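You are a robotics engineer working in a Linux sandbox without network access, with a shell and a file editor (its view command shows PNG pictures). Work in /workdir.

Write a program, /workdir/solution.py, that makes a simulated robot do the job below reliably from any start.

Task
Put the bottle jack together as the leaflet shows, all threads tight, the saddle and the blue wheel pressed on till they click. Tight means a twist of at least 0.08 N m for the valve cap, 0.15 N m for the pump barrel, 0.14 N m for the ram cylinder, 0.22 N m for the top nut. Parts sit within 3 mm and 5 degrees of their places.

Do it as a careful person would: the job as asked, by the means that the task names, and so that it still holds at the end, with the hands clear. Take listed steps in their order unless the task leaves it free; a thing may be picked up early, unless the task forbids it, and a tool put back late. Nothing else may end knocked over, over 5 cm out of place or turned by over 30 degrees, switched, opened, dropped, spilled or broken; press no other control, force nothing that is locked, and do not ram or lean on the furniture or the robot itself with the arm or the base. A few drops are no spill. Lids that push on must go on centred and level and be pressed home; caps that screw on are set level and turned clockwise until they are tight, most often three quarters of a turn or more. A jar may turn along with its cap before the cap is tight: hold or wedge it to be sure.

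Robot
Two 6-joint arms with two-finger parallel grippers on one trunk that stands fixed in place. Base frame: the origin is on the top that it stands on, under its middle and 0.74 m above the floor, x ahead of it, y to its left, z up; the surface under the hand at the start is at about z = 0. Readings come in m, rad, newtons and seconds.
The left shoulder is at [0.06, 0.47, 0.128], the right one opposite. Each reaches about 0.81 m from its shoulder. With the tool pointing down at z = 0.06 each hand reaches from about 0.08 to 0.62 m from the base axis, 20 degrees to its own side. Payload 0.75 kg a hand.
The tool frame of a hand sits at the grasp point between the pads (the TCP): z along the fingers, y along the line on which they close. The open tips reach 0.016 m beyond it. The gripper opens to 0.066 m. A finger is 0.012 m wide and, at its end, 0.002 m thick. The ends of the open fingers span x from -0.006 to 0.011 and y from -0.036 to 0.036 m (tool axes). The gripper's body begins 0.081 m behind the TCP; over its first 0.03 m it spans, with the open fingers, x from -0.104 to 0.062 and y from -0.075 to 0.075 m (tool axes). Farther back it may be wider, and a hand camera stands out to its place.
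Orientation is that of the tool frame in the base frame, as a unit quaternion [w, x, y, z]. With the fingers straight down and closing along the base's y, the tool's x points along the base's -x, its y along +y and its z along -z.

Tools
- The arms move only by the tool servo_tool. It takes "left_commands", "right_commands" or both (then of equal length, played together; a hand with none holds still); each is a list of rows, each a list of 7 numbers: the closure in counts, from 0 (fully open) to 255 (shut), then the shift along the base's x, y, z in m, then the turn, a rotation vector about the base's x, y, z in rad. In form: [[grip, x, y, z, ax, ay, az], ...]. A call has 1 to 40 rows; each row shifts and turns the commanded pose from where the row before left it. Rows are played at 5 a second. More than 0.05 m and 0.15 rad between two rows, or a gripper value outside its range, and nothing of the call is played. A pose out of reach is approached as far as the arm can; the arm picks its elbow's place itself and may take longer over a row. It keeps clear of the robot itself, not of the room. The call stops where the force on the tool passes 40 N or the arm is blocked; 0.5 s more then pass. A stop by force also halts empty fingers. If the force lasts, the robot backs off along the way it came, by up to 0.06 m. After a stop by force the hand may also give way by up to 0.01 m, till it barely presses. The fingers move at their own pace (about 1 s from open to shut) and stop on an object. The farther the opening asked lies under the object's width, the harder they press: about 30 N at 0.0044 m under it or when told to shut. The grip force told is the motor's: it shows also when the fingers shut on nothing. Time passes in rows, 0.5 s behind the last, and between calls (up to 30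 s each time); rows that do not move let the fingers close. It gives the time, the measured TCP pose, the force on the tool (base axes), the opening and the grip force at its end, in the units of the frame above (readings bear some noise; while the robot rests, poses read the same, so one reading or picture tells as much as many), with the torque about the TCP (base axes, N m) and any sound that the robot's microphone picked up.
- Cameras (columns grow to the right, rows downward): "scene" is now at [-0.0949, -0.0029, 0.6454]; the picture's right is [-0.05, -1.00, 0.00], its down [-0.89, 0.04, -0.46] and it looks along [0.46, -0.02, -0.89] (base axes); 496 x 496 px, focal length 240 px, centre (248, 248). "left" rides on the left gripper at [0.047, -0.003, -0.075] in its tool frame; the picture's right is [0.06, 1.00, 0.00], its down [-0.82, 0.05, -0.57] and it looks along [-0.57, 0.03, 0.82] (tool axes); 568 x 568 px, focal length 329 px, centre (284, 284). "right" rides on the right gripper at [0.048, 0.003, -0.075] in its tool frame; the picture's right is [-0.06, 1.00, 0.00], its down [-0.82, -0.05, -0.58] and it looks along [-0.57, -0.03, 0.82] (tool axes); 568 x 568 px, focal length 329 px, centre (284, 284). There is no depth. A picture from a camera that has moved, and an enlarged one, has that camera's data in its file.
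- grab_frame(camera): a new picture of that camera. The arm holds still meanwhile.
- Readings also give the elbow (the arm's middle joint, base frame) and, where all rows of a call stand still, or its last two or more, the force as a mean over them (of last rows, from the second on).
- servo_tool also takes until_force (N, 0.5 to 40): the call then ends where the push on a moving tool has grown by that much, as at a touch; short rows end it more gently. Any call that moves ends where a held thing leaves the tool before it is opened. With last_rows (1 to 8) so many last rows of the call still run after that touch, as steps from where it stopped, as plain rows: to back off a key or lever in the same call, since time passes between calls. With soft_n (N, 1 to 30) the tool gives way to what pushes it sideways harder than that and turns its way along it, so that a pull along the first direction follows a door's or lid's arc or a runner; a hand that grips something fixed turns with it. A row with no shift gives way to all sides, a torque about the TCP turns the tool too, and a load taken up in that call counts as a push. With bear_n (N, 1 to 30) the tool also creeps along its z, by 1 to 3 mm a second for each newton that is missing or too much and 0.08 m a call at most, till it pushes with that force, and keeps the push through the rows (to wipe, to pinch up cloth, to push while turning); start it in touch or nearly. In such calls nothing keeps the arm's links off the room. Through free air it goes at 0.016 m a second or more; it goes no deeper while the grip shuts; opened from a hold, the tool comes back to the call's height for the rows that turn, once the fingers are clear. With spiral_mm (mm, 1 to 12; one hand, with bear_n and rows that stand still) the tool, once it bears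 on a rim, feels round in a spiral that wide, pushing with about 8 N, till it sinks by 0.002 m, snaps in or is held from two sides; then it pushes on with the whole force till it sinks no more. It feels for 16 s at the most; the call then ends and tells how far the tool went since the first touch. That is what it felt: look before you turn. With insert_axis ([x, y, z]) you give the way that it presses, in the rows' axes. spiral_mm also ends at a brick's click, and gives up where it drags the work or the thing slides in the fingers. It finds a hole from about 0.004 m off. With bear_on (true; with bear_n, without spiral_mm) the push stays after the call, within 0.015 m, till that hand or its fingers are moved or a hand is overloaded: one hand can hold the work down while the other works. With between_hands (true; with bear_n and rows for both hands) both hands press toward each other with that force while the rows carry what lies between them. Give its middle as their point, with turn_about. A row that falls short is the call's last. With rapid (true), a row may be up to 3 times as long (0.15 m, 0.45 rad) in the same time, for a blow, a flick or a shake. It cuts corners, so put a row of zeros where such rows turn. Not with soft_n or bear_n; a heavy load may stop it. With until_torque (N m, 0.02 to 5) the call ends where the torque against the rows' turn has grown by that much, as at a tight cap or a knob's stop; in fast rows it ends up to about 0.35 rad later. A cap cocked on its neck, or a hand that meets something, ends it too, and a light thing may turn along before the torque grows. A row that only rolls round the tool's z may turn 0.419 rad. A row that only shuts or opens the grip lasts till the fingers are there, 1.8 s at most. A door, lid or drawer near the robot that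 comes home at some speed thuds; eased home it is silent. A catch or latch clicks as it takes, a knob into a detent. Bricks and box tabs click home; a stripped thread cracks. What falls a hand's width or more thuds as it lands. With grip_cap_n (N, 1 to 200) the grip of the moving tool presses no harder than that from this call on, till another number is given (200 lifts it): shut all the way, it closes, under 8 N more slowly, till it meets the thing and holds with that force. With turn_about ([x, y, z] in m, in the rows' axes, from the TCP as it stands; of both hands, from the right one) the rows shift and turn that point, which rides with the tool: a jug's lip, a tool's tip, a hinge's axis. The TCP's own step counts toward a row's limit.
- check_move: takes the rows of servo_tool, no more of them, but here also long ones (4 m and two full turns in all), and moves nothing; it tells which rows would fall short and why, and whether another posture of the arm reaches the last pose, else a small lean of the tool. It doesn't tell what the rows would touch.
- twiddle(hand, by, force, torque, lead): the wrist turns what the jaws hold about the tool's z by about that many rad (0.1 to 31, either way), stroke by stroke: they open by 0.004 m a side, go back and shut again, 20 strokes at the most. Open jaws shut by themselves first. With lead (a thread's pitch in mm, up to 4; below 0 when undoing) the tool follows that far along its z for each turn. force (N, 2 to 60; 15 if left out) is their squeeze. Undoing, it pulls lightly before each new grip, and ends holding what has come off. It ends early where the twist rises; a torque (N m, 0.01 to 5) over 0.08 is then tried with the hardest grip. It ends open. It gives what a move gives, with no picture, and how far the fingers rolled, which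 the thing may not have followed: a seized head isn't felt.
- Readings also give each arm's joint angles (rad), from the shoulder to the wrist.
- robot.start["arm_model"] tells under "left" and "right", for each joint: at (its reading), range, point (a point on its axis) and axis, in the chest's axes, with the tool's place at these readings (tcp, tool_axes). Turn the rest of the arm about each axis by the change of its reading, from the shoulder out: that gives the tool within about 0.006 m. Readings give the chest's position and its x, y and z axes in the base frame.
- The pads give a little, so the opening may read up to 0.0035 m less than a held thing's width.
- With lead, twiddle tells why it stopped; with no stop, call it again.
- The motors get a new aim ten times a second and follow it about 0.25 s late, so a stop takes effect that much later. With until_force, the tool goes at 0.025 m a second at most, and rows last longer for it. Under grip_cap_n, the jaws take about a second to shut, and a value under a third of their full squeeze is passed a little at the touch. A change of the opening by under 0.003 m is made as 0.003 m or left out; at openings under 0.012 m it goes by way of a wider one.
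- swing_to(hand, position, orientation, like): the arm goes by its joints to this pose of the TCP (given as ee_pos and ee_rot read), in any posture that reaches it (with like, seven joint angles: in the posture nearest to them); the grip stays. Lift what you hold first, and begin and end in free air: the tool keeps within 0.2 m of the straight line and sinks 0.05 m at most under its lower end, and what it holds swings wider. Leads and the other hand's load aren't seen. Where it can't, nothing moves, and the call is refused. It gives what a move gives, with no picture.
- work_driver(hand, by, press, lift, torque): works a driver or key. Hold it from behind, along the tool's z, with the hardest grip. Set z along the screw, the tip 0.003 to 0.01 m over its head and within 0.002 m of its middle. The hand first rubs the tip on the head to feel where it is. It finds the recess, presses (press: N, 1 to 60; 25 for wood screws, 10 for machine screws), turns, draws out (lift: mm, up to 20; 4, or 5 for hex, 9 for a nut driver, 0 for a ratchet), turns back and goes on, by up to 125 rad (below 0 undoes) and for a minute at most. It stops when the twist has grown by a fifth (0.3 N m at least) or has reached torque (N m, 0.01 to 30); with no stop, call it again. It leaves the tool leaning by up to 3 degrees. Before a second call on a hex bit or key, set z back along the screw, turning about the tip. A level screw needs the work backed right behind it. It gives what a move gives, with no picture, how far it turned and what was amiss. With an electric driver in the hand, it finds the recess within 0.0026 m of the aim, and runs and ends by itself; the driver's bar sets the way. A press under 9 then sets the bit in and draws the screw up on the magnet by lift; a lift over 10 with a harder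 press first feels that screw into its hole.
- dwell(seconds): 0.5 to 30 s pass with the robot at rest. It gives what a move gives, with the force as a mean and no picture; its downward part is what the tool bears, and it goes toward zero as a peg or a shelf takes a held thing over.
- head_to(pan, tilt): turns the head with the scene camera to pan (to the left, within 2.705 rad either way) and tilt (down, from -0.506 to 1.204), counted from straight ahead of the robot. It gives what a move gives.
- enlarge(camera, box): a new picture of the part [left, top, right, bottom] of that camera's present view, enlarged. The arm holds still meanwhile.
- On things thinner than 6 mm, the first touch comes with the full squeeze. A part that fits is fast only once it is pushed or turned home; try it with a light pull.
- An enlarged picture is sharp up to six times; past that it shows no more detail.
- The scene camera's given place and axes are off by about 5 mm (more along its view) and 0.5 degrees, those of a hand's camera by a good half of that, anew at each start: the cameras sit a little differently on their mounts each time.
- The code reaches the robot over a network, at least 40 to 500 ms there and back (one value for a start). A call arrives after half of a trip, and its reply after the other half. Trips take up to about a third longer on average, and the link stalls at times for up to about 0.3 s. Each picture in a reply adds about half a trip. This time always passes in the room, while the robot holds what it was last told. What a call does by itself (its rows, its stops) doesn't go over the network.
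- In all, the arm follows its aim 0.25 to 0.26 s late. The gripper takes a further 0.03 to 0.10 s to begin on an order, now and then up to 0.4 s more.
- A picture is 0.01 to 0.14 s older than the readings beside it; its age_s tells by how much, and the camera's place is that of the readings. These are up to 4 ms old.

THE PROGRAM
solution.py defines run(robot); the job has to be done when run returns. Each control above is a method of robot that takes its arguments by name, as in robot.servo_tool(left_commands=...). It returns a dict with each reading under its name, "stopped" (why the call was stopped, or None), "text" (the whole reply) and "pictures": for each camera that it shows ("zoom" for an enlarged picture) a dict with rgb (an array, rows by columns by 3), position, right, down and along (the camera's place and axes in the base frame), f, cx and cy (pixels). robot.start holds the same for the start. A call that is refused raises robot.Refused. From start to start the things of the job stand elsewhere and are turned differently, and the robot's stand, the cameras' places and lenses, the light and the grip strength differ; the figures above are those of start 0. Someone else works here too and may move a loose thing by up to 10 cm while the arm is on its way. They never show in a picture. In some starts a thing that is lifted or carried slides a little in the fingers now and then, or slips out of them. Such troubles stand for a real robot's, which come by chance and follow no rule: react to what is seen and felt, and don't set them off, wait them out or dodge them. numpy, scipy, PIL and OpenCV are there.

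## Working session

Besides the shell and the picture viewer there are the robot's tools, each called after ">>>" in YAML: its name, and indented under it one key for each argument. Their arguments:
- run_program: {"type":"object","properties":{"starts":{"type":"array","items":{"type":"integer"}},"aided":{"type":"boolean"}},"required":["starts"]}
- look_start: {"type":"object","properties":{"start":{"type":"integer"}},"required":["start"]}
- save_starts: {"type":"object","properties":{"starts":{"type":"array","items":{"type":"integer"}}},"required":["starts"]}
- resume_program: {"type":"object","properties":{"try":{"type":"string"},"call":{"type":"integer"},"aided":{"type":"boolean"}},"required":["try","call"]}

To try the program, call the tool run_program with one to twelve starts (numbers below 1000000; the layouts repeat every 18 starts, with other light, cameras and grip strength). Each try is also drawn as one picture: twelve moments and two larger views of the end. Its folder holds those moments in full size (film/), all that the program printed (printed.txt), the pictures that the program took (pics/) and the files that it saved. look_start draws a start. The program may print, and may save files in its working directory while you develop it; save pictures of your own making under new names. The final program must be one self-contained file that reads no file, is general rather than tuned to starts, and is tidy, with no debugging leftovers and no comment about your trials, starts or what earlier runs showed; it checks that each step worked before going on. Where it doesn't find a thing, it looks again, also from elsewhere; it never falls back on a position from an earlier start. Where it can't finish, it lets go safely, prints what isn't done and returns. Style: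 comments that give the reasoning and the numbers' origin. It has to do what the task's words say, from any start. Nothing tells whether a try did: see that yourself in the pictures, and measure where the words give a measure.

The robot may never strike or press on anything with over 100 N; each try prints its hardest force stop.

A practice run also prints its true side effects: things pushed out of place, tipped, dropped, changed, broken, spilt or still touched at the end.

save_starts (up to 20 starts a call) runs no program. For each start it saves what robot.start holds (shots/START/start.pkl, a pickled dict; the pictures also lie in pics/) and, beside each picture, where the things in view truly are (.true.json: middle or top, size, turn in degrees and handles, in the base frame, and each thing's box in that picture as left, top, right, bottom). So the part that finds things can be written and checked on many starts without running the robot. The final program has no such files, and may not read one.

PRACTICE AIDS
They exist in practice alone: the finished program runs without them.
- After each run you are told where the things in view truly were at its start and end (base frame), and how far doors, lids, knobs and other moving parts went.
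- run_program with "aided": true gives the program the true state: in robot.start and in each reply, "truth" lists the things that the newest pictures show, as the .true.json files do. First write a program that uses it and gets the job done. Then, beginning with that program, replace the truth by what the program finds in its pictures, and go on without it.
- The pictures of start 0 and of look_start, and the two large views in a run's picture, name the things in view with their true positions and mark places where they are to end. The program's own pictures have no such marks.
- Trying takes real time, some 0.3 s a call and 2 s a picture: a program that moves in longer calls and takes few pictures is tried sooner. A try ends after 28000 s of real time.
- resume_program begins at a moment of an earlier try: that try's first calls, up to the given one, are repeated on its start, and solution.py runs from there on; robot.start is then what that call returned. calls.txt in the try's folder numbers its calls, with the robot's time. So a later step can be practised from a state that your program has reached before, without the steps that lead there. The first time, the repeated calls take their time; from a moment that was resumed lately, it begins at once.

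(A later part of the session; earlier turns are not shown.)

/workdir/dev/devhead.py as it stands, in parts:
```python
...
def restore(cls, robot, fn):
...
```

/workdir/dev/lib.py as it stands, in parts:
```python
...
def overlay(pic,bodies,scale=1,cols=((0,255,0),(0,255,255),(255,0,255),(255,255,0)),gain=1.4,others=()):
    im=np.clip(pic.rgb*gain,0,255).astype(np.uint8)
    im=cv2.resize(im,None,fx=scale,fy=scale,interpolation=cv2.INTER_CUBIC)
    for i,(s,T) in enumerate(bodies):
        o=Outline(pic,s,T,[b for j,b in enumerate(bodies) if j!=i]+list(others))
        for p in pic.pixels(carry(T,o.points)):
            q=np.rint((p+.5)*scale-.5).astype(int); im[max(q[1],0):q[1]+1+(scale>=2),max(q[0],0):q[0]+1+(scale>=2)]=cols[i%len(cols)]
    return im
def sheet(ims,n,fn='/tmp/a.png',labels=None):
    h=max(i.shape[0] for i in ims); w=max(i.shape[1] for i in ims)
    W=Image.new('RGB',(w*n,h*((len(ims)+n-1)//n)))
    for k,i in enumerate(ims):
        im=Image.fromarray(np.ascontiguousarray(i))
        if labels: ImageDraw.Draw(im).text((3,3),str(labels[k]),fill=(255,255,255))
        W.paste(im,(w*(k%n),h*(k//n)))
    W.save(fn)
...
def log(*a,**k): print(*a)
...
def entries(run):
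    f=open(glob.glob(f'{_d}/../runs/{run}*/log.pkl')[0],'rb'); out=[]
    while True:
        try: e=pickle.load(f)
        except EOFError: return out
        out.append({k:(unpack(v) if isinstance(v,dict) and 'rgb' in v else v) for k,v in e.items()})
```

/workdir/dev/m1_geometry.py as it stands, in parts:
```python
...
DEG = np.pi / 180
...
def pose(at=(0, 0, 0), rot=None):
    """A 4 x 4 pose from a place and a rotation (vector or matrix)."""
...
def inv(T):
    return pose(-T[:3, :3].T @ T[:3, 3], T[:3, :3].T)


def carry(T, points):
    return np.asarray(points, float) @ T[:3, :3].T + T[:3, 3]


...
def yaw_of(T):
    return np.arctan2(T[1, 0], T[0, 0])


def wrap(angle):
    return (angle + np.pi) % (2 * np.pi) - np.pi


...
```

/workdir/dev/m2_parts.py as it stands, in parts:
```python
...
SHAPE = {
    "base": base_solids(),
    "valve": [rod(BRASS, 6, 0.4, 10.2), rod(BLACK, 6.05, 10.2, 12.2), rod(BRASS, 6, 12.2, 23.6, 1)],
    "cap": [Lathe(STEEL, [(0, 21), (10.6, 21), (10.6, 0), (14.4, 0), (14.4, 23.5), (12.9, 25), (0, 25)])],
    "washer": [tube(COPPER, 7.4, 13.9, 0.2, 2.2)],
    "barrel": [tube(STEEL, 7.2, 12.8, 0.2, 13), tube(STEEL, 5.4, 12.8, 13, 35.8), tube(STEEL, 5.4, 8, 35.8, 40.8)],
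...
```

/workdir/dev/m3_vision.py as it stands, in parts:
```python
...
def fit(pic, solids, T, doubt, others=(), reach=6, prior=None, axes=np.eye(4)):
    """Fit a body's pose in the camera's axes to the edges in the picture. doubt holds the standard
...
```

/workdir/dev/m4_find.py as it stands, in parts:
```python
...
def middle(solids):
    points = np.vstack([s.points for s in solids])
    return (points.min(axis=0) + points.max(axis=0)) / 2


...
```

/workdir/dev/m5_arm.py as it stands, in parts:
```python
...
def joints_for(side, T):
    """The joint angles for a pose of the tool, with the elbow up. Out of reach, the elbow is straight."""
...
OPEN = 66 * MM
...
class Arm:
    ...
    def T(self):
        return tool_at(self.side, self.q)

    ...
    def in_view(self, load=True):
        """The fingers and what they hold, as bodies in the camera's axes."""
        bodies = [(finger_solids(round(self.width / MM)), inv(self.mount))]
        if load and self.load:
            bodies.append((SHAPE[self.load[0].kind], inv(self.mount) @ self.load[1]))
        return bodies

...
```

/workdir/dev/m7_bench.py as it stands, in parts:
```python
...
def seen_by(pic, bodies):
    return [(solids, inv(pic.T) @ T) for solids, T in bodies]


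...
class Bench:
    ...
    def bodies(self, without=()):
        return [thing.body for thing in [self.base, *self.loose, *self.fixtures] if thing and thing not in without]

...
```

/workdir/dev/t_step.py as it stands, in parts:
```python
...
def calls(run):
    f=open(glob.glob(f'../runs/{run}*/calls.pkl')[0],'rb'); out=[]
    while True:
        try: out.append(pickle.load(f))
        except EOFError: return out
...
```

>>> run_program:
  starts: [20,22,23,24,26,27,28,29,31,33,34,35]
  aided: true

```text
start 20: the program ran to its end; ended at 113 s after 43 calls; force stops 0; side effects: none; picture: runs/040_start20/film.png
truly, at the start (base frame, m): jack base middle [0.34, -0.029, 0.051], turned -20.0 degrees; check valve middle [0.258, 0.096, 0.012], turned -120.0 degrees; check valve middle [0.332, 0.192, 0.012], turned 166.0 degrees; return spring middle [0.216, -0.137, 0.01], turned 107.0 degrees; pump plunger middle [0.568, 0.335, 0.021], turned -68.0 degrees; tank seal middle [0.433, 0.283, 0.019], turned -82.0 degrees; tank seal middle [0.445, 0.204, 0.019], turned -82.0 degrees; jack ram middle [0.54, -0.256, 0.073], turned -108.0 degrees; oil tank middle [0.257, 0.211, 0.045], turned 55.0 degrees; pump lever middle [0.258, -0.338, 0.009], turned 0.0 degrees; pivot pin middle [0.55, -0.389, 0.01], turned 143.0 degrees; jack handle middle [0.413, -0.239, 0.011], turned -103.0 degrees; valve cap middle [0.198, 0.045, 0.013], turned -1.0 degrees; valve cap middle [0.173, 0.343, 0.013], turned -67.0 degrees; pump barrel middle [0.339, -0.18, 0.013], turned 3.0 degrees; ram cylinder middle [0.148, 0.031, 0.015], turned -94.0 degrees
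truly, at the end (base frame, m): jack base middle [0.34, -0.029, 0.051], turned -20.0 degrees; check valve middle [0.258, 0.096, 0.012], turned -120.0 degrees; check valve middle [0.332, 0.192, 0.012], turned 166.0 degrees; copper washer middle [0.435, 0.144, 0.017], turned -82.0 degrees; return spring middle [0.216, -0.137, 0.01], turned 107.0 degrees; pump plunger middle [0.568, 0.335, 0.021], turned -68.0 degrees; tank seal middle [0.433, 0.283, 0.019], turned -82.0 degrees; tank seal middle [0.445, 0.204, 0.019], turned -82.0 degrees; jack ram middle [0.54, -0.256, 0.073], turned -108.0 degrees; oil tank middle [0.257, 0.211, 0.045], turned 55.0 degrees; pump lever middle [0.258, -0.338, 0.009], turned 0.0 degrees; pivot pin middle [0.55, -0.389, 0.01], turned 143.0 degrees; jack handle middle [0.413, -0.239, 0.011], turned -103.0 degrees; valve cap middle [0.198, 0.045, 0.013], turned -1.0 degrees; valve cap middle [0.173, 0.343, 0.013], turned -67.0 degrees; pump barrel middle [0.339, -0.18, 0.013], turned 3.0 degrees

start 22: the program ran to its end; ended at 109 s after 42 calls; force stops 0; side effects: none; picture: runs/040_start22/film.png
truly, at the start (base frame, m): jack base middle [0.335, 0.009, 0.051], turned -90.0 degrees; check valve middle [0.424, -0.074, 0.012], turned 31.0 degrees; check valve middle [0.171, 0.219, 0.012], turned 71.0 degrees; copper washer middle [0.434, 0.185, 0.017], turned -88.0 degrees; return spring middle [0.249, 0.111, 0.01], turned 23.0 degrees; pump plunger middle [0.312, 0.158, 0.021], turned -134.0 degrees; tank seal middle [0.446, 0.324, 0.019], turned -88.0 degrees; tank seal middle [0.449, 0.244, 0.019], turned -88.0 degrees; jack ram middle [0.574, -0.246, 0.073], turned -87.0 degrees; oil tank middle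 [0.335, 0.387, 0.045], turned 43.0 degrees; pump lever middle [0.208, -0.072, 0.009], turned 162.0 degrees; pivot pin middle [0.436, -0.226, 0.01], turned -168.0 degrees; jack handle middle [0.289, -0.213, 0.011], turned 18.0 degrees; valve cap middle [0.305, 0.222, 0.013], turned -92.0 degrees; valve cap middle [0.255, 0.216, 0.013], turned -3.0 degrees; pump barrel middle [0.148, -0.221, 0.013], turned 62.0 degrees
truly, at the end (base frame, m): jack base middle [0.335, 0.009, 0.051], turned -90.0 degrees; check valve middle [0.424, -0.074, 0.012], turned 31.0 degrees; check valve middle [0.171, 0.219, 0.012], turned 71.0 degrees; copper washer middle [0.434, 0.185, 0.017], turned -88.0 degrees; return spring middle [0.249, 0.111, 0.01], turned 23.0 degrees; pump plunger middle [0.312, 0.158, 0.021], turned -134.0 degrees; tank seal middle [0.446, 0.324, 0.019], turned -88.0 degrees; tank seal middle [0.449, 0.244, 0.019], turned -88.0 degrees; jack ram middle [0.574, -0.246, 0.073], turned -87.0 degrees; oil tank middle [0.335, 0.387, 0.045], turned 43.0 degrees; pump lever middle [0.208, -0.072, 0.009], turned 162.0 degrees; pivot pin middle [0.436, -0.226, 0.01], turned -168.0 degrees; jack handle middle [0.289, -0.213, 0.011], turned 18.0 degrees; valve cap middle [0.305, 0.222, 0.013], turned -92.0 degrees; valve cap middle [0.255, 0.216, 0.013], turned -3.0 degrees; pump barrel middle [0.148, -0.221, 0.013], turned 62.0 degrees

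start 23: the program ran to its end; ended at 92 s after 42 calls; force stops 0; side effects: none; picture: runs/040_start23/film.png
truly, at the start (base frame, m): jack base middle [0.159, -0.023, 0.051], turned 139.0 degrees; check valve middle [0.28, -0.22, 0.012], turned -93.0 degrees; copper washer middle [0.402, 0.169, 0.017], turned -90.0 degrees; return spring middle [0.12, -0.236, 0.01], turned -45.0 degrees; pump plunger middle [0.339, 0.049, 0.021], turned 72.0 degrees; tank seal middle [0.42, 0.307, 0.019], turned -90.0 degrees; tank seal middle [0.42, 0.227, 0.019], turned -90.0 degrees; jack ram middle [0.423, -0.257, 0.073], turned -87.0 degrees; oil tank middle [0.409, 0.059, 0.045], turned -22.0 degrees; pump lever middle [0.312, -0.273, 0.009], turned 24.0 degrees; pivot pin middle [0.112, -0.298, 0.01], turned -85.0 degrees; jack handle middle [0.38, -0.395, 0.011], turned -161.0 degrees; valve cap middle [0.284, 0.167, 0.013], turned 159.0 degrees; valve cap middle [0.471, 0.435, 0.013], turned -178.0 degrees; pump barrel middle [0.326, -0.189, 0.013], turned 92.0 degrees; ram cylinder middle [0.349, -0.061, 0.015], turned -130.0 degrees
truly, at the end (base frame, m): jack base middle [0.159, -0.023, 0.051], turned 139.0 degrees; check valve middle [0.28, -0.22, 0.012], turned -93.0 degrees; copper washer middle [0.402, 0.169, 0.017], turned -90.0 degrees; return spring middle [0.12, -0.236, 0.01], turned -45.0 degrees; pump plunger middle [0.339, 0.049, 0.021], turned 72.0 degrees; tank seal middle [0.42, 0.307, 0.019], turned -90.0 degrees; tank seal middle [0.42, 0.227, 0.019], turned -90.0 degrees; jack ram middle [0.423, -0.257, 0.073], turned -87.0 degrees; oil tank middle [0.409, 0.059, 0.045], turned -22.0 degrees; pump lever middle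 [0.312, -0.273, 0.009], turned 24.0 degrees; pivot pin middle [0.112, -0.298, 0.01], turned -85.0 degrees; jack handle middle [0.38, -0.395, 0.011], turned -161.0 degrees; valve cap middle [0.284, 0.167, 0.013], turned 159.0 degrees; valve cap middle [0.471, 0.435, 0.013], turned -178.0 degrees; pump barrel middle [0.326, -0.189, 0.013], turned 92.0 degrees; ram cylinder middle [0.349, -0.061, 0.015], turned -130.0 degrees

start 24: the program ran to its end; ended at 110 s after 43 calls; force stops 0; side effects: none; picture: runs/040_start24/film.png
truly, at the start (base frame, m): jack base middle [0.327, -0.047, 0.051], turned 110.0 degrees; check valve middle [0.194, 0.229, 0.012], turned 121.0 degrees; check valve middle [0.368, 0.274, 0.012], turned 144.0 degrees; copper washer middle [0.435, 0.141, 0.017], turned -90.0 degrees; return spring middle [0.16, -0.273, 0.01], turned 104.0 degrees; pump plunger middle [0.461, 0.363, 0.021], turned 100.0 degrees; tank seal middle [0.453, 0.279, 0.019], turned -90.0 degrees; tank seal middle [0.453, 0.199, 0.019], turned -90.0 degrees; jack ram middle [0.508, -0.277, 0.073], turned -81.0 degrees; oil tank middle [0.309, 0.156, 0.045], turned 63.0 degrees; pump lever middle [0.354, -0.251, 0.009], turned 164.0 degrees; pivot pin middle [0.276, -0.38, 0.01], turned -158.0 degrees; jack handle middle [0.432, -0.034, 0.011], turned -88.0 degrees; valve cap middle [0.223, 0.112, 0.013], turned -29.0 degrees; valve cap middle [0.265, 0.276, 0.013], turned 50.0 degrees; pump barrel middle [0.54, -0.335, 0.013], turned -94.0 degrees
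truly, at the end (base frame, m): jack base middle [0.327, -0.047, 0.051], turned 110.0 degrees; check valve middle [0.194, 0.229, 0.012], turned 121.0 degrees; check valve middle [0.368, 0.274, 0.012], turned 144.0 degrees; copper washer middle [0.435, 0.141, 0.017], turned -90.0 degrees; return spring middle [0.16, -0.273, 0.01], turned 104.0 degrees; pump plunger middle [0.461, 0.363, 0.021], turned 100.0 degrees; tank seal middle [0.453, 0.279, 0.019], turned -90.0 degrees; tank seal middle [0.453, 0.199, 0.019], turned -90.0 degrees; jack ram middle [0.508, -0.277, 0.073], turned -81.0 degrees; oil tank middle [0.309, 0.156, 0.045], turned 63.0 degrees; pump lever middle [0.354, -0.251, 0.009], turned 164.0 degrees; pivot pin middle [0.276, -0.38, 0.01], turned -158.0 degrees; jack handle middle [0.432, -0.034, 0.011], turned -88.0 degrees; valve cap middle [0.223, 0.112, 0.013], turned -29.0 degrees; valve cap middle [0.265, 0.276, 0.013], turned 50.0 degrees; pump barrel middle [0.54, -0.335, 0.013], turned -94.0 degrees

start 26: the program ran to its end; ended at 104 s after 42 calls; force stops 0; side effects: none; picture: runs/040_start26/film.png
truly, at the start (base frame, m): jack base middle [0.232, 0.176, 0.051], turned -25.0 degrees; check valve middle [0.235, 0.065, 0.012], turned -167.0 degrees; copper washer middle [0.411, 0.25, 0.017], turned -90.0 degrees; return spring middle [0.306, -0.182, 0.01], turned -114.0 degrees; pump plunger middle [0.244, 0.374, 0.021], turned 22.0 degrees; tank seal middle [0.428, 0.388, 0.019], turned -90.0 degrees; tank seal middle [0.428, 0.308, 0.019], turned -90.0 degrees; jack ram middle [0.346, -0.099, 0.073], turned -79.0 degrees; oil tank middle [0.373, 0.018, 0.045], turned 125.0 degrees; pump lever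 middle [0.155, -0.064, 0.009], turned -150.0 degrees; pivot pin middle [0.397, -0.07, 0.01], turned 3.0 degrees; jack handle middle [0.296, -0.292, 0.011], turned -143.0 degrees; valve cap middle [0.44, -0.008, 0.013], turned -85.0 degrees; valve cap middle [0.026, 0.189, 0.013], turned -56.0 degrees; pump barrel middle [0.16, -0.205, 0.013], turned -72.0 degrees; ram cylinder middle [0.539, 0.385, 0.015], turned 125.0 degrees
truly, at the end (base frame, m): jack base middle [0.232, 0.176, 0.051], turned -25.0 degrees; check valve middle [0.155, 0.062, 0.012], turned -77.0 degrees; check valve middle [0.235, 0.065, 0.012], turned -167.0 degrees; copper washer middle [0.411, 0.25, 0.017], turned -90.0 degrees; return spring middle [0.306, -0.182, 0.01], turned -114.0 degrees; pump plunger middle [0.244, 0.374, 0.021], turned 22.0 degrees; tank seal middle [0.428, 0.388, 0.019], turned -90.0 degrees; tank seal middle [0.428, 0.308, 0.019], turned -90.0 degrees; jack ram middle [0.346, -0.099, 0.073], turned -79.0 degrees; oil tank middle [0.373, 0.018, 0.045], turned 125.0 degrees; pump lever middle [0.155, -0.064, 0.009], turned -150.0 degrees; pivot pin middle [0.397, -0.07, 0.01], turned 3.0 degrees; jack handle middle [0.296, -0.292, 0.011], turned -143.0 degrees; valve cap middle [0.44, -0.008, 0.013], turned -85.0 degrees; valve cap middle [0.026, 0.189, 0.013], turned -56.0 degrees; pump barrel middle [0.16, -0.205, 0.013], turned -72.0 degrees

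start 27: the program ran to its end; ended at 129 s after 44 calls; force stops 0; side effects: none; picture: runs/040_start27/film.png
truly, at the start (base frame, m): jack base middle [0.414, -0.111, 0.051], turned 6.0 degrees; check valve middle [0.402, -0.022, 0.012], turned 180.0 degrees; return spring middle [0.22, -0.359, 0.01], turned 47.0 degrees; pump plunger middle [0.325, 0.191, 0.021], turned -46.0 degrees; tank seal middle [0.446, 0.358, 0.019], turned -84.0 degrees; tank seal middle [0.454, 0.278, 0.019], turned -84.0 degrees; jack ram middle [0.546, -0.266, 0.073], turned -59.0 degrees; oil tank middle [0.272, -0.072, 0.045], turned -124.0 degrees; pump lever middle [0.436, -0.249, 0.009], turned 43.0 degrees; pivot pin middle [0.287, -0.31, 0.01], turned -19.0 degrees; jack handle middle [0.399, -0.41, 0.011], turned 156.0 degrees; valve cap middle [0.29, 0.033, 0.013], turned -103.0 degrees; valve cap middle [0.262, 0.374, 0.013], turned 96.0 degrees; pump barrel middle [0.312, -0.227, 0.013], turned -116.0 degrees; ram cylinder middle [0.366, 0.08, 0.015], turned -71.0 degrees; top nut middle [0.139, 0.328, 0.013], turned 89.0 degrees
truly, at the end (base frame, m): jack base middle [0.414, -0.111, 0.051], turned 6.0 degrees; check valve middle [0.402, -0.022, 0.012], turned 180.0 degrees; copper washer middle [0.442, 0.219, 0.017], turned -84.0 degrees; return spring middle [0.22, -0.359, 0.01], turned 47.0 degrees; pump plunger middle [0.325, 0.191, 0.021], turned -46.0 degrees; tank seal middle [0.446, 0.358, 0.019], turned -84.0 degrees; tank seal middle [0.454, 0.278, 0.019], turned -84.0 degrees; jack ram middle [0.546, -0.266, 0.073], turned -59.0 degrees; oil tank middle [0.272, -0.072, 0.045], turned -124.0 degrees; pump lever middle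 [0.436, -0.249, 0.009], turned 43.0 degrees; pivot pin middle [0.287, -0.31, 0.01], turned -19.0 degrees; jack handle middle [0.399, -0.41, 0.011], turned 156.0 degrees; valve cap middle [0.29, 0.033, 0.013], turned -103.0 degrees; valve cap middle [0.262, 0.374, 0.013], turned 96.0 degrees; pump barrel middle [0.312, -0.227, 0.013], turned -116.0 degrees; ram cylinder middle [0.366, 0.08, 0.015], turned -71.0 degrees

start 28: the program ran to its end; ended at 108 s after 42 calls; force stops 0; side effects: none; picture: runs/040_start28/film.png
truly, at the start (base frame, m): jack base middle [0.282, 0.087, 0.051], turned 32.0 degrees; return spring middle [0.213, -0.245, 0.01], turned -139.0 degrees; pump plunger middle [0.642, 0.386, 0.021], turned 15.0 degrees; tank seal middle [0.47, 0.357, 0.019], turned -90.0 degrees; tank seal middle [0.47, 0.277, 0.019], turned -90.0 degrees; jack ram middle [0.445, -0.23, 0.073], turned -123.0 degrees; oil tank middle [0.377, 0.337, 0.045], turned 79.0 degrees; pump lever middle [0.21, -0.128, 0.009], turned 154.0 degrees; pivot pin middle [0.298, -0.219, 0.01], turned -110.0 degrees; jack handle middle [0.459, -0.4, 0.011], turned 118.0 degrees; valve cap middle [0.144, 0.274, 0.013], turned 131.0 degrees; valve cap middle [0.457, 0.429, 0.013], turned -9.0 degrees; pump barrel middle [0.119, 0.129, 0.013], turned 139.0 degrees; ram cylinder middle [0.404, -0.041, 0.015], turned 22.0 degrees; top nut middle [0.288, 0.439, 0.013], turned 8.0 degrees; jack saddle middle [0.269, -0.042, 0.008], turned 107.0 degrees
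truly, at the end (base frame, m): jack base middle [0.282, 0.087, 0.051], turned 32.0 degrees; check valve middle [0.32, 0.331, 0.012], turned 59.0 degrees; check valve middle [0.405, 0.149, 0.012], turned -159.0 degrees; return spring middle [0.213, -0.245, 0.01], turned -139.0 degrees; pump plunger middle [0.642, 0.386, 0.021], turned 15.0 degrees; tank seal middle [0.47, 0.357, 0.019], turned -90.0 degrees; tank seal middle [0.47, 0.277, 0.019], turned -90.0 degrees; jack ram middle [0.445, -0.23, 0.073], turned -123.0 degrees; oil tank middle [0.377, 0.337, 0.045], turned 79.0 degrees; pump lever middle [0.21, -0.128, 0.009], turned 154.0 degrees; pivot pin middle [0.298, -0.219, 0.01], turned -110.0 degrees; jack handle middle [0.459, -0.4, 0.011], turned 118.0 degrees; valve cap middle [0.144, 0.274, 0.013], turned 131.0 degrees; valve cap middle [0.457, 0.429, 0.013], turned -9.0 degrees; pump barrel middle [0.119, 0.129, 0.013], turned 139.0 degrees; ram cylinder middle [0.404, -0.041, 0.015], turned 22.0 degrees

start 29: the program ran to its end; ended at 106 s after 42 calls; force stops 0; side effects: none; picture: runs/040_start29/film.png
truly, at the start (base frame, m): jack base middle [0.346, 0.018, 0.051], turned -93.0 degrees; check valve middle [0.441, -0.096, 0.012], turned -74.0 degrees; check valve middle [0.248, 0.071, 0.012], turned -131.0 degrees; copper washer middle [0.443, 0.172, 0.017], turned -90.0 degrees; return spring middle [0.453, -0.036, 0.01], turned -107.0 degrees; pump plunger middle [0.494, 0.042, 0.021], turned -60.0 degrees; tank seal middle [0.461, 0.31, 0.019], turned -90.0 degrees; tank seal middle [0.461, 0.23, 0.019], turned -90.0 degrees; jack ram middle [0.426, -0.158, 0.073], turned -120.0 degrees; oil tank middle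 [0.188, 0.01, 0.045], turned -52.0 degrees; pump lever middle [0.108, -0.283, 0.009], turned 34.0 degrees; pivot pin middle [0.322, -0.221, 0.01], turned 20.0 degrees; jack handle middle [0.424, -0.255, 0.011], turned -42.0 degrees; valve cap middle [0.381, 0.316, 0.013], turned 138.0 degrees; valve cap middle [0.343, 0.229, 0.013], turned 34.0 degrees; pump barrel middle [0.428, -0.362, 0.013], turned -70.0 degrees
truly, at the end (base frame, m): jack base middle [0.346, 0.018, 0.051], turned -93.0 degrees; check valve middle [0.248, 0.071, 0.012], turned -131.0 degrees; return spring middle [0.453, -0.036, 0.01], turned -107.0 degrees; pump plunger middle [0.494, 0.042, 0.021], turned -60.0 degrees; tank seal middle [0.461, 0.31, 0.019], turned -90.0 degrees; tank seal middle [0.461, 0.23, 0.019], turned -90.0 degrees; jack ram middle [0.426, -0.158, 0.073], turned -120.0 degrees; oil tank middle [0.188, 0.01, 0.045], turned -52.0 degrees; pump lever middle [0.108, -0.283, 0.009], turned 34.0 degrees; pivot pin middle [0.322, -0.221, 0.01], turned 20.0 degrees; jack handle middle [0.424, -0.255, 0.011], turned -42.0 degrees; valve cap middle [0.381, 0.316, 0.013], turned 138.0 degrees; valve cap middle [0.343, 0.229, 0.013], turned 34.0 degrees; pump barrel middle [0.428, -0.362, 0.013], turned -70.0 degrees; ram cylinder middle [0.082, 0.284, 0.015], turned 63.0 degrees; top nut middle [0.233, 0.27, 0.013], turned -102.0 degrees

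start 31: the program ran to its end; ended at 122 s after 43 calls; force stops 0; side effects: none; picture: runs/040_start31/film.png
truly, at the start (base frame, m): jack base middle [0.331, 0.073, 0.051], turned -1.0 degrees; check valve middle [0.403, -0.019, 0.012], turned -26.0 degrees; check valve middle [0.119, 0.225, 0.012], turned 77.0 degrees; copper washer middle [0.458, 0.224, 0.017], turned -89.0 degrees; return spring middle [0.251, -0.034, 0.01], turned -46.0 degrees; pump plunger middle [0.395, 0.21, 0.021], turned 41.0 degrees; tank seal middle [0.473, 0.362, 0.019], turned -89.0 degrees; tank seal middle [0.475, 0.282, 0.019], turned -89.0 degrees; jack ram middle [0.385, -0.143, 0.073], turned -71.0 degrees; oil tank middle [0.181, 0.094, 0.045], turned -148.0 degrees; pump lever middle [0.295, -0.173, 0.009], turned -141.0 degrees; pivot pin middle [0.404, -0.296, 0.01], turned 144.0 degrees; jack handle middle [0.492, -0.215, 0.011], turned 92.0 degrees; valve cap middle [0.291, 0.328, 0.013], turned -133.0 degrees; valve cap middle [0.134, 0.344, 0.013], turned -80.0 degrees; pump barrel middle [0.073, -0.065, 0.013], turned 173.0 degrees
truly, at the end (base frame, m): jack base middle [0.331, 0.073, 0.051], turned -1.0 degrees; check valve middle [0.403, -0.019, 0.012], turned -26.0 degrees; check valve middle [0.119, 0.225, 0.012], turned 77.0 degrees; copper washer middle [0.458, 0.224, 0.017], turned -89.0 degrees; return spring middle [0.251, -0.034, 0.01], turned -46.0 degrees; pump plunger middle [0.395, 0.21, 0.021], turned 41.0 degrees; tank seal middle [0.473, 0.362, 0.019], turned -89.0 degrees; tank seal middle [0.475, 0.282, 0.019], turned -89.0 degrees; jack ram middle [0.385, -0.143, 0.073], turned -71.0 degrees; oil tank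 middle [0.181, 0.094, 0.045], turned -148.0 degrees; pump lever middle [0.295, -0.173, 0.009], turned -141.0 degrees; pivot pin middle [0.404, -0.296, 0.01], turned 144.0 degrees; jack handle middle [0.492, -0.215, 0.011], turned 92.0 degrees; valve cap middle [0.291, 0.328, 0.013], turned -133.0 degrees; valve cap middle [0.134, 0.344, 0.013], turned -80.0 degrees; pump barrel middle [0.073, -0.065, 0.013], turned 173.0 degrees

start 33: the program ran to its end; ended at 89 s after 42 calls; force stops 0; side effects: none; picture: runs/040_start33/film.png
truly, at the start (base frame, m): jack base middle [0.46, 0.094, 0.051], turned 98.0 degrees; check valve middle [0.407, 0.213, 0.012], turned 1.0 degrees; copper washer middle [0.428, 0.315, 0.017], turned -99.0 degrees; return spring middle [0.143, 0.026, 0.01], turned 79.0 degrees; pump plunger middle [0.303, 0.153, 0.021], turned -31.0 degrees; tank seal middle [0.468, 0.449, 0.019], turned -99.0 degrees; tank seal middle [0.455, 0.37, 0.019], turned -99.0 degrees; jack ram middle [0.501, -0.204, 0.073], turned -91.0 degrees; oil tank middle [0.321, 0.233, 0.045], turned -29.0 degrees; pump lever middle [0.287, -0.199, 0.009], turned -154.0 degrees; pivot pin middle [0.118, -0.299, 0.01], turned 22.0 degrees; jack handle middle [0.427, -0.314, 0.011], turned 157.0 degrees; valve cap middle [0.347, 0.534, 0.013], turned 167.0 degrees; valve cap middle [0.197, 0.339, 0.013], turned 98.0 degrees; pump barrel middle [0.308, -0.047, 0.013], turned -9.0 degrees; ram cylinder middle [0.348, 0.049, 0.015], turned -108.0 degrees
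truly, at the end (base frame, m): jack base middle [0.46, 0.094, 0.051], turned 98.0 degrees; check valve middle [0.241, 0.059, 0.012], turned -116.0 degrees; check valve middle [0.407, 0.213, 0.012], turned 1.0 degrees; return spring middle [0.143, 0.026, 0.01], turned 79.0 degrees; pump plunger middle [0.303, 0.153, 0.021], turned -31.0 degrees; tank seal middle [0.468, 0.449, 0.019], turned -99.0 degrees; tank seal middle [0.455, 0.37, 0.019], turned -99.0 degrees; jack ram middle [0.501, -0.204, 0.073], turned -91.0 degrees; oil tank middle [0.321, 0.233, 0.045], turned -29.0 degrees; pump lever middle [0.287, -0.199, 0.009], turned -154.0 degrees; pivot pin middle [0.118, -0.299, 0.01], turned 22.0 degrees; jack handle middle [0.427, -0.314, 0.011], turned 157.0 degrees; valve cap middle [0.347, 0.534, 0.013], turned 167.0 degrees; valve cap middle [0.197, 0.339, 0.013], turned 98.0 degrees; pump barrel middle [0.308, -0.047, 0.013], turned -9.0 degrees; ram cylinder middle [0.348, 0.049, 0.015], turned -108.0 degrees

start 34: the program ran to its end; ended at 129 s after 43 calls; force stops 0; side effects: none; picture: runs/040_start34/film.png
truly, at the start (base frame, m): jack base middle [0.406, 0.014, 0.051], turned 22.0 degrees; check valve middle [0.437, -0.181, 0.012], turned -50.0 degrees; return spring middle [0.292, -0.358, 0.01], turned -100.0 degrees; pump plunger middle [0.359, 0.137, 0.021], turned -60.0 degrees; tank seal middle [0.47, 0.307, 0.019], turned -90.0 degrees; tank seal middle [0.47, 0.227, 0.019], turned -90.0 degrees; jack ram middle [0.442, -0.237, 0.073], turned -65.0 degrees; pump lever middle [0.279, -0.17, 0.009], turned -71.0 degrees; pivot pin middle [0.101, -0.36, 0.01], turned 89.0 degrees; jack handle middle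 [0.473, -0.353, 0.011], turned -156.0 degrees; valve cap middle [0.284, 0.371, 0.013], turned -92.0 degrees; valve cap middle [0.287, 0.169, 0.013], turned -147.0 degrees; pump barrel middle [0.203, -0.02, 0.013], turned -141.0 degrees; ram cylinder middle [0.178, 0.158, 0.015], turned -106.0 degrees; top nut middle [0.359, 0.264, 0.013], turned 100.0 degrees; jack saddle middle [0.376, -0.114, 0.008], turned 151.0 degrees
truly, at the end (base frame, m): jack base middle [0.406, 0.014, 0.051], turned 22.0 degrees; check valve middle [0.209, 0.262, 0.012], turned -27.0 degrees; copper washer middle [0.452, 0.169, 0.017], turned -90.0 degrees; return spring middle [0.292, -0.358, 0.01], turned -100.0 degrees; pump plunger middle [0.359, 0.137, 0.021], turned -60.0 degrees; tank seal middle [0.47, 0.307, 0.019], turned -90.0 degrees; tank seal middle [0.47, 0.227, 0.019], turned -90.0 degrees; jack ram middle [0.442, -0.237, 0.073], turned -65.0 degrees; oil tank middle [0.402, 0.441, 0.045], turned 175.0 degrees; pump lever middle [0.279, -0.17, 0.009], turned -71.0 degrees; pivot pin middle [0.101, -0.36, 0.01], turned 89.0 degrees; jack handle middle [0.473, -0.353, 0.011], turned -156.0 degrees; valve cap middle [0.284, 0.371, 0.013], turned -92.0 degrees; valve cap middle [0.287, 0.169, 0.013], turned -147.0 degrees; pump barrel middle [0.203, -0.02, 0.013], turned -141.0 degrees; ram cylinder middle [0.178, 0.158, 0.015], turned -106.0 degrees

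start 35: the program ran to its end; ended at 107 s after 42 calls; force stops 0; side effects: none; picture: runs/040_start35/film.png
truly, at the start (base frame, m): jack base middle [0.342, 0.046, 0.051], turned -72.0 degrees; check valve middle [0.338, 0.215, 0.012], turned -146.0 degrees; copper washer middle [0.452, 0.169, 0.017], turned -90.0 degrees; return spring middle [0.393, -0.117, 0.01], turned 171.0 degrees; pump plunger middle [0.191, 0.275, 0.021], turned -18.0 degrees; tank seal middle [0.47, 0.307, 0.019], turned -90.0 degrees; tank seal middle [0.47, 0.227, 0.019], turned -90.0 degrees; jack ram middle [0.448, -0.212, 0.073], turned -62.0 degrees; oil tank middle [0.074, 0.081, 0.045], turned 53.0 degrees; pump lever middle [0.358, -0.202, 0.009], turned 115.0 degrees; pivot pin middle [0.275, -0.337, 0.01], turned -89.0 degrees; jack handle middle [0.135, -0.05, 0.011], turned -135.0 degrees; valve cap middle [0.071, 0.259, 0.013], turned 1.0 degrees; valve cap middle [0.297, 0.26, 0.013], turned 83.0 degrees; pump barrel middle [0.188, -0.303, 0.013], turned -10.0 degrees; ram cylinder middle [0.477, 0.007, 0.015], turned -112.0 degrees
truly, at the end (base frame, m): jack base middle [0.342, 0.046, 0.051], turned -72.0 degrees; check valve middle [0.338, 0.215, 0.012], turned -146.0 degrees; check valve middle [0.213, 0.223, 0.012], turned -78.0 degrees; copper washer middle [0.452, 0.169, 0.017], turned -90.0 degrees; return spring middle [0.393, -0.117, 0.01], turned 171.0 degrees; pump plunger middle [0.191, 0.275, 0.021], turned -18.0 degrees; tank seal middle [0.47, 0.307, 0.019], turned -90.0 degrees; tank seal middle [0.47, 0.227, 0.019], turned -90.0 degrees; jack ram middle [0.448, -0.212, 0.073], turned -62.0 degrees; oil tank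 middle [0.074, 0.081, 0.045], turned 53.0 degrees; pump lever middle [0.358, -0.202, 0.009], turned 115.0 degrees; pivot pin middle [0.275, -0.337, 0.01], turned -89.0 degrees; jack handle middle [0.135, -0.05, 0.011], turned -135.0 degrees; valve cap middle [0.071, 0.259, 0.013], turned 1.0 degrees; valve cap middle [0.297, 0.26, 0.013], turned 83.0 degrees; pump barrel middle [0.188, -0.303, 0.013], turned -10.0 degrees
```

```bash
cd /workdir/dev && export OMP_NUM_THREADS=1 && cat > t_sv.py <<'F'
from lib import *
NAMES={'jack base':'base','check valve':'valve','valve cap':'cap','copper washer':'washer','pump barrel':'barrel','tank seal':'seal','ram cylinder':'cylinder','jack ram':'ram','oil tank':'tank','top nut':'nut','jack saddle':'saddle','return spring':'spring','pump plunger':'plunger','pump lever':'lever','pivot pin':'pin','jack handle':'handle'}
for d in sorted(glob.glob('../runs/040_*')):
    E=entries(os.path.basename(d)); txt=open(d+'/log.txt').read()
    end=E[-1]; things=end.get('things')
    sh=[float(l.split()[3]) for l in txt.split('\n') if ' view ' in l]
    cost=[l.split()[2:4] for l in txt.split('\n') if ' cost ' in l]
    print(d[-7:],E[0]['text'],'low',[(k,round(float(s),2)) for k,T,s in E[0]['things'] if s<.72],'views',len(sh),'min %.2f'%min(sh),cost[-1],'EXC' in txt, 'rack' in [k for k,_ in things])
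    errs=[]
    for t in end['truth']:
        k=NAMES.get(t['name'],'wheel'); c=[np.linalg.norm((carry(T,middle(SHAPE[k]))-t['centre'])[:2])*1e3 for kk,T in things if kk==k]
        errs.append((k,round(min(c)) if c else None))
    print('     base',errs[0],'bad',[e for e in errs if e[1] is None or e[1]>5])
F
python3 t_sv.py
```

```text
start20 missing [] low [] views 14 min 0.59 ['78.677', '0'] False True
     base ('base', 4) bad [('valve', 6), ('washer', 6), ('plunger', 12), ('seal', 8), ('seal', 7), ('ram', 10), ('tank', 6), ('pin', 7), ('cap', 8)]
start22 missing [] low [('spring', 0.71), ('ram', 0.62)] views 14 min 0.55 ['146.963', '0'] False True
     base ('base', 3) bad [('ram', 363)]
start23 missing [] low [] views 14 min 0.28 ['242.103', '0'] False True
     base ('base', 2) bad []
start24 missing [] low [] views 14 min 0.64 ['95.089', '0'] False True
     base ('base', 4) bad [('valve', 7), ('valve', 8), ('washer', 6), ('plunger', 10), ('seal', 9), ('seal', 7), ('tank', 6), ('cap', 8)]
start26 missing [] low [('handle', 0.72), ('cap', 0.7), ('spring', 0.7)] views 14 min 0.56 ['119.845', '0'] False True
     base ('base', 1) bad [('spring', 7), ('seal', 6), ('ram', 9), ('lever', 6), ('pin', 7), ('handle', 9), ('cap', 104), ('barrel', 9)]
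start27 missing [] low [] views 14 min 0.61 ['78.955', '0'] False True
     base ('base', 5) bad [('washer', 7), ('plunger', 6), ('seal', 7), ('seal', 6), ('tank', 6), ('cap', 6), ('cap', 8)]
start28 missing [] low [('seal', 0.71)] views 14 min 0.59 ['90.118', '0'] False True
     base ('base', 6) bad [('base', 6), ('valve', 9), ('valve', 7), ('washer', 8), ('plunger', 10), ('seal', 9), ('seal', 8), ('tank', 9), ('lever', 6), ('cap', 7), ('cap', 9), ('barrel', 6)]
start29 missing [] low [] views 14 min 0.56 ['137.034', '0'] False True
     base ('base', 4) bad [('seal', 6), ('seal', 6), ('cap', 6)]
start31 missing [] low [('spring', 0.61)] views 14 min 0.60 ['136.393', '0'] False True
     base ('base', 1) bad []
start33 missing ['spring'] low [] views 14 min 0.60 ['191.611', '0'] False True
     base ('base', 5) bad [('spring', None), ('ram', 7), ('lever', 6), ('pin', 7), ('handle', 6), ('barrel', 6)]
start34 missing ['pin'] low [] views 14 min 0.62 ['102.885', '0'] False True
     base ('base', 3) bad [('valve', 8), ('washer', 6), ('seal', 7), ('seal', 6), ('tank', 10), ('pin', None), ('cap', 9), ('cap', 7)]
start35 missing [] low [('spring', 0.71), ('cylinder', 0.71), ('tank', 0.67), ('handle', 0.64)] views 14 min 0.62 ['222.719', '0'] False True
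     base ('base', 5) bad [('valve', 7), ('spring', 6), ('plunger', 7), ('tank', 9), ('lever', 6), ('pin', 7), ('handle', 7), ('cap', 9), ('cap', 6), ('barrel', 8)]
```

```bash
cd /workdir/dev && export OMP_NUM_THREADS=1 && cat > t_sv2.py <<'F'
from lib import *
ims=[]
for s in sys.argv[1:]:
    e=entries('040_start'+s)[0]; pic=e['close']
    B=[(SHAPE[k],inv(pic.T)@T) for k,T,_ in e['things']]+[(SHAPE['base'],inv(pic.T)@e['base'])]
    im=overlay(pic,B,gain=1.5); print(im.shape)
    ims.append(cv2.resize(im,None,fx=.5,fy=.5,interpolation=cv2.INTER_AREA))
sheet(ims,2,labels=sys.argv[1:])
F
python3 t_sv2.py 22 26 33 34
```

```text
(992, 1922, 3)
(992, 1984, 3)
(992, 1984, 3)
(992, 1984, 3)
```

View /tmp/a.png

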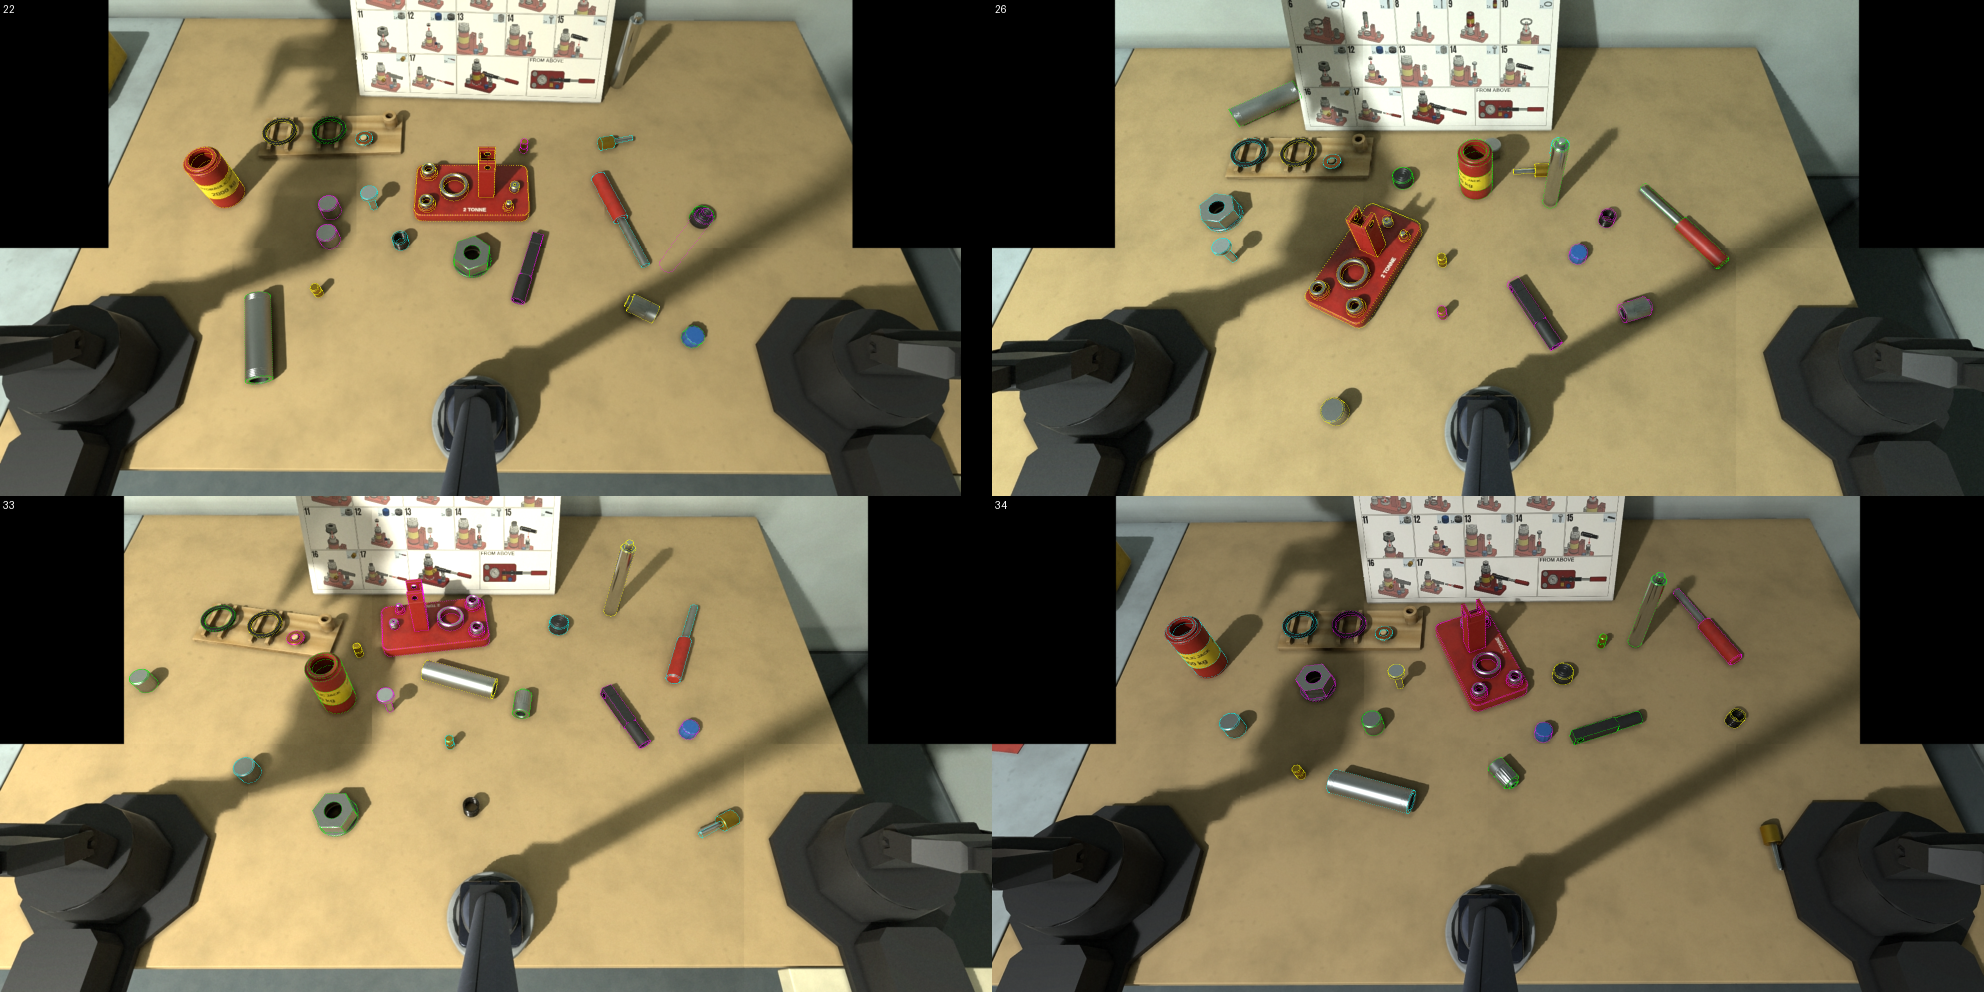

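```bash
cd /workdir/dev && export OMP_NUM_THREADS=1 && cat > t_sv3.py <<'F'
from lib import *
for d in sorted(glob.glob('../runs/040_*')):
    E=entries(os.path.basename(d)); txt=open(d+'/log.txt').read()
    end=E[-1]; things=end.get('things')
    t=[t for t in end['truth'] if t['name']=='jack base'][0]; T=things[-1][1]
    cost=np.array([float(l.split()[2]) for l in txt.split('\n') if ' cost ' in l])
    print(d[-2:],'err',(T[:2,3]-t['centre'][:2])*1e3,'yaw %.1f'%(wrap(yaw_of(T)-t['yaw']*DEG)/DEG),'scene',(E[0]['base'][:2,3]-t['centre'][:2])*1e3,np.diff(np.r_[0,cost]).round().astype(int))
    if d[-2:] in ('23','35','28'): print('\n'.join([l for l in txt.split('\n') if ' cost ' in l][i] for i in (6,-1)))
F
python3 t_sv3.py; python3 - <<'F'
import pickle
for s in (0,3,7,11):
    d=pickle.load(open(f'/workdir/shots/{s}/start.pkl','rb')); print(s,d['chest position'],d['chest axes'],[round(p['f'],1) for p in d['pictures'].values()], d['arm_model']['left']['joints'][0] if 'joints' in d['arm_model']['left'] else str(d['arm_model']['left'])[:200])
F
```

```text
20 err [3.88 1.5 ] yaw 0.5 scene [1.93 3.98] [ 0  7  6  8  6  3  2  1  7 10  9 10  7  4]
22 err [-2.65 -0.84] yaw -0.2 scene [3.85 4.66] [ 1  4  2 14  2  5  3  1 11 27 35 16 14 10]
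23 err [-2.34  0.2 ] yaw 1.2 scene [-1.48  3.08] [ 7  1  9 56 54 24 16  1  4 13 10 25 23]
[25]   cost 166.620 0 [-0.   -0.07 -0.4  -4.06  3.52 -1.43] [-1.36 -2.42 -1.28 -1.05 -1.36 -1.39] [136.83 -27.29] 138.159
[40]   cost 242.103 0 [ 0.63  0.29 -0.08 -0.09 -0.56  0.71] [ 0.62 -0.31 -3.38 -4.66  1.16  1.06] [156.66 -22.8 ] 140.202
24 err [-1.77  3.39] yaw 0.3 scene [3.97 6.44] [ 1  4  3  1  2  4  5  1  9 20 12 20  6  8]
26 err [-0.17  0.86] yaw -0.2 scene [-7.75 -2.41] [ 0  6  4  4  3  3  3  5  9 19 10 25 22  8]
27 err [ 1.61 -4.59] yaw -1.1 scene [-0.84  5.74] [ 3  5  6 15  1 12  7  2 12  6  3  3  3  3]
28 err [ 6.12 -0.84] yaw -0.1 scene [ 1.29 -2.77] [ 3  3  4 14  5  3 11  1 15  9 14  4  1  2]
[25]   cost 43.646 0 [ 0.   -0.03  0.2   0.04 -2.1   3.52] [-1.73  0.92 -1.34  0.86  0.38  3.16] [288.54  86.05] 32.086
[40]   cost 90.118 0 [-1.01  0.02  0.08  1.32 -0.31 -1.11] [ 1.15  1.41  7.    4.17  0.97 -0.45] [288.12  86.16] 31.929
29 err [-2.4   3.05] yaw 0.7 scene [-0.68  2.05] [ 1  9  4  7 13  2  5  4  4 40 22 13  5  6]
31 err [-0.9   0.98] yaw -0.5 scene [-9.16  0.77] [ 1  6  5  7  6 17 10  3  8 11 18 28 12  3]
33 err [ 2.87 -4.61] yaw -0.8 scene [9.59 7.71] [ 2  3 10 13 18 14 12  2 19 45 23  6 20  6]
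34 err [-1.73  2.88] yaw 0.3 scene [-3.83 -1.69] [ 2 15  2  4 24 11 15  3  3 10  2  5  5  3]
35 err [ 4.75 -0.82] yaw 0.3 scene [-2.58 -8.87] [ 1  7 12 13 12 17 15  2  1 23 56 36  3 26]
[25]   cost 76.195 0 [ 0.    0.12 -0.69 -0.99 -0.54 -0.89] [ 1.65 -1.55 -7.15 -3.53  2.33  0.51] [345.93  43.46] -71.482
[40]   cost 222.719 0 [-0.31 -0.29  0.07  0.75 -1.07 -0.6 ] [ 0.62  1.68  0.2  -1.66  0.62 -0.17] [346.75  45.18] -71.669
0 [-0.0001, -0.0, 0.128] [[1.0, -0.0002, 0.0], [0.0002, 1.0, 0.0], [0.0, 0.0, 1.0]] [239.5, 329.1, 329.1] {'at': [0.95923, 0.57683, 0.0, 0.75014, -0.00017, 1.8326, 0.95382], 'range': [[-3.05433, 3.05433], [-1.81514, 1.22173], [0.0, 0.0], [0.03491, 3.10669], [-3.05433, 3.05433], [-1.8326, 2.19911], [-3.054
3 [-0.0001, 0.0, 0.1281] [[1.0, -0.0002, 0.0], [0.0002, 1.0, 0.0], [0.0, 0.0, 1.0]] [208.9, 329.1, 329.1] {'at': [0.91281, 0.34558, 0.0, 0.98437, -0.00017, 1.82823, 0.9074], 'range': [[-3.05433, 3.05433], [-1.81514, 1.22173], [0.0, 0.0], [0.03491, 3.10669], [-3.05433, 3.05433], [-1.8326, 2.19911], [-3.054
7 [-0.0001, 0.0001, 0.128] [[1.0, -0.0002, 0.0], [0.0002, 1.0, 0.0], [0.0, 0.0, 1.0]] [240.6, 329.1, 329.1] {'at': [1.08315, 0.52936, 0.0, 0.66584, 0.0007, 1.96332, 1.07617], 'range': [[-3.05433, 3.05433], [-1.81514, 1.22173], [0.0, 0.0], [0.03491, 3.10669], [-3.05433, 3.05433], [-1.8326, 2.19911], [-3.0543
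11 [-0.0001, 0.0, 0.1279] [[1.0, -0.0002, 0.0], [0.0002, 1.0, 0.0], [0.0, 0.0, 1.0]] [206.4, 329.1, 329.1] {'at': [0.91996, 0.34872, 0.0, 1.12207, 0.00175, 1.68616, 0.91351], 'range': [[-3.05433, 3.05433], [-1.81514, 1.22173], [0.0, 0.0], [0.03491, 3.10669], [-3.05433, 3.05433], [-1.8326, 2.19911], [-3.054
```

```bash
cd /workdir/dev && export OMP_NUM_THREADS=1 && cat > t_cal.py <<'F'
from lib import *
out={}
for d in sorted(glob.glob('../runs/040_*')):
    E=entries(os.path.basename(d)); st=restore(Bench,None,d+'/state_cal.pkl')
    f=open(d+'/calls.pkl','rb'); C={}
    while True:
        try: c=pickle.load(f); C[c[0]]=c
        except EOFError: break
    V=[]
    for e in E:
        if e['text'].startswith('view') and float(e['text'].split()[2])>=.5:
            side=e['text'].split()[1]; arm=st.arms[side]; arm.width=OPEN
            others=seen_by(e['pic'],st.bodies(without=[st.base]))+arm.in_view()
            T,share,info=fit(e['pic'],SHAPE['base'],e['seen'],[0.015]*3+[0.1]*3,others,5)
            def rd(c):
                r=c[3]; w,*xyz=r[side+'_ee_rot']; return joints_for(side,pose(r[side+'_ee_pos'],Rotation.from_quat([*xyz,w]).as_matrix()))
            a,b=C[e['call']-1],C[e['call']]
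            V.append(dict(side=side,read=e['pic'].read,seen=T,info=info,share=share,moved=rd(b)-rd(a),dt=b[3]['clock']-a[3]['clock'],prev=rd(C[e['call']-2]),rows=np.array(a[2][side+'_commands']),end=rd(a)))
    t=[t for t in E[-1]['truth'] if t['name']=='jack base'][0]
    out[d[-2:]]=dict(V=V,told={s:a.told_mount for s,a in st.arms.items()},base=pose([*t['centre'][:2],0],Z*t['yaw']*DEG))
    print(d[-2:],'dt %.2f'%np.mean([v['dt'] for v in V]),'moved mrad rms',np.sqrt(np.mean([v['moved']**2 for v in V],0))*1e3,'max',np.abs([v['moved'] for v in V]).max(0)*1e3)
pickle.dump(out,open('cal.pkl','wb'))
F
python3 t_cal.py
```

```text
Traceback (most recent call last):
  File "/workdir/dev/t_cal.py", line 18, in <module>
    V.append(dict(side=side,read=e['pic'].read,seen=T,info=info,share=share,moved=rd(b)-rd(a),dt=b[3]['clock']-a[3]['clock'],prev=rd(C[e['call']-2]),rows=np.array(a[2][side+'_commands']),end=rd(a)))
                                                                                  ~~^^^
  File "/workdir/dev/t_cal.py", line 16, in rd
    r=c[3]; w,*xyz=r[side+'_ee_rot']; return joints_for(side,pose(r[side+'_ee_pos'],Rotation.from_quat([*xyz,w]).as_matrix()))
                   ~^^^^^^^^^^^^^^^^
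KeyError: 'left_ee_rot'
```

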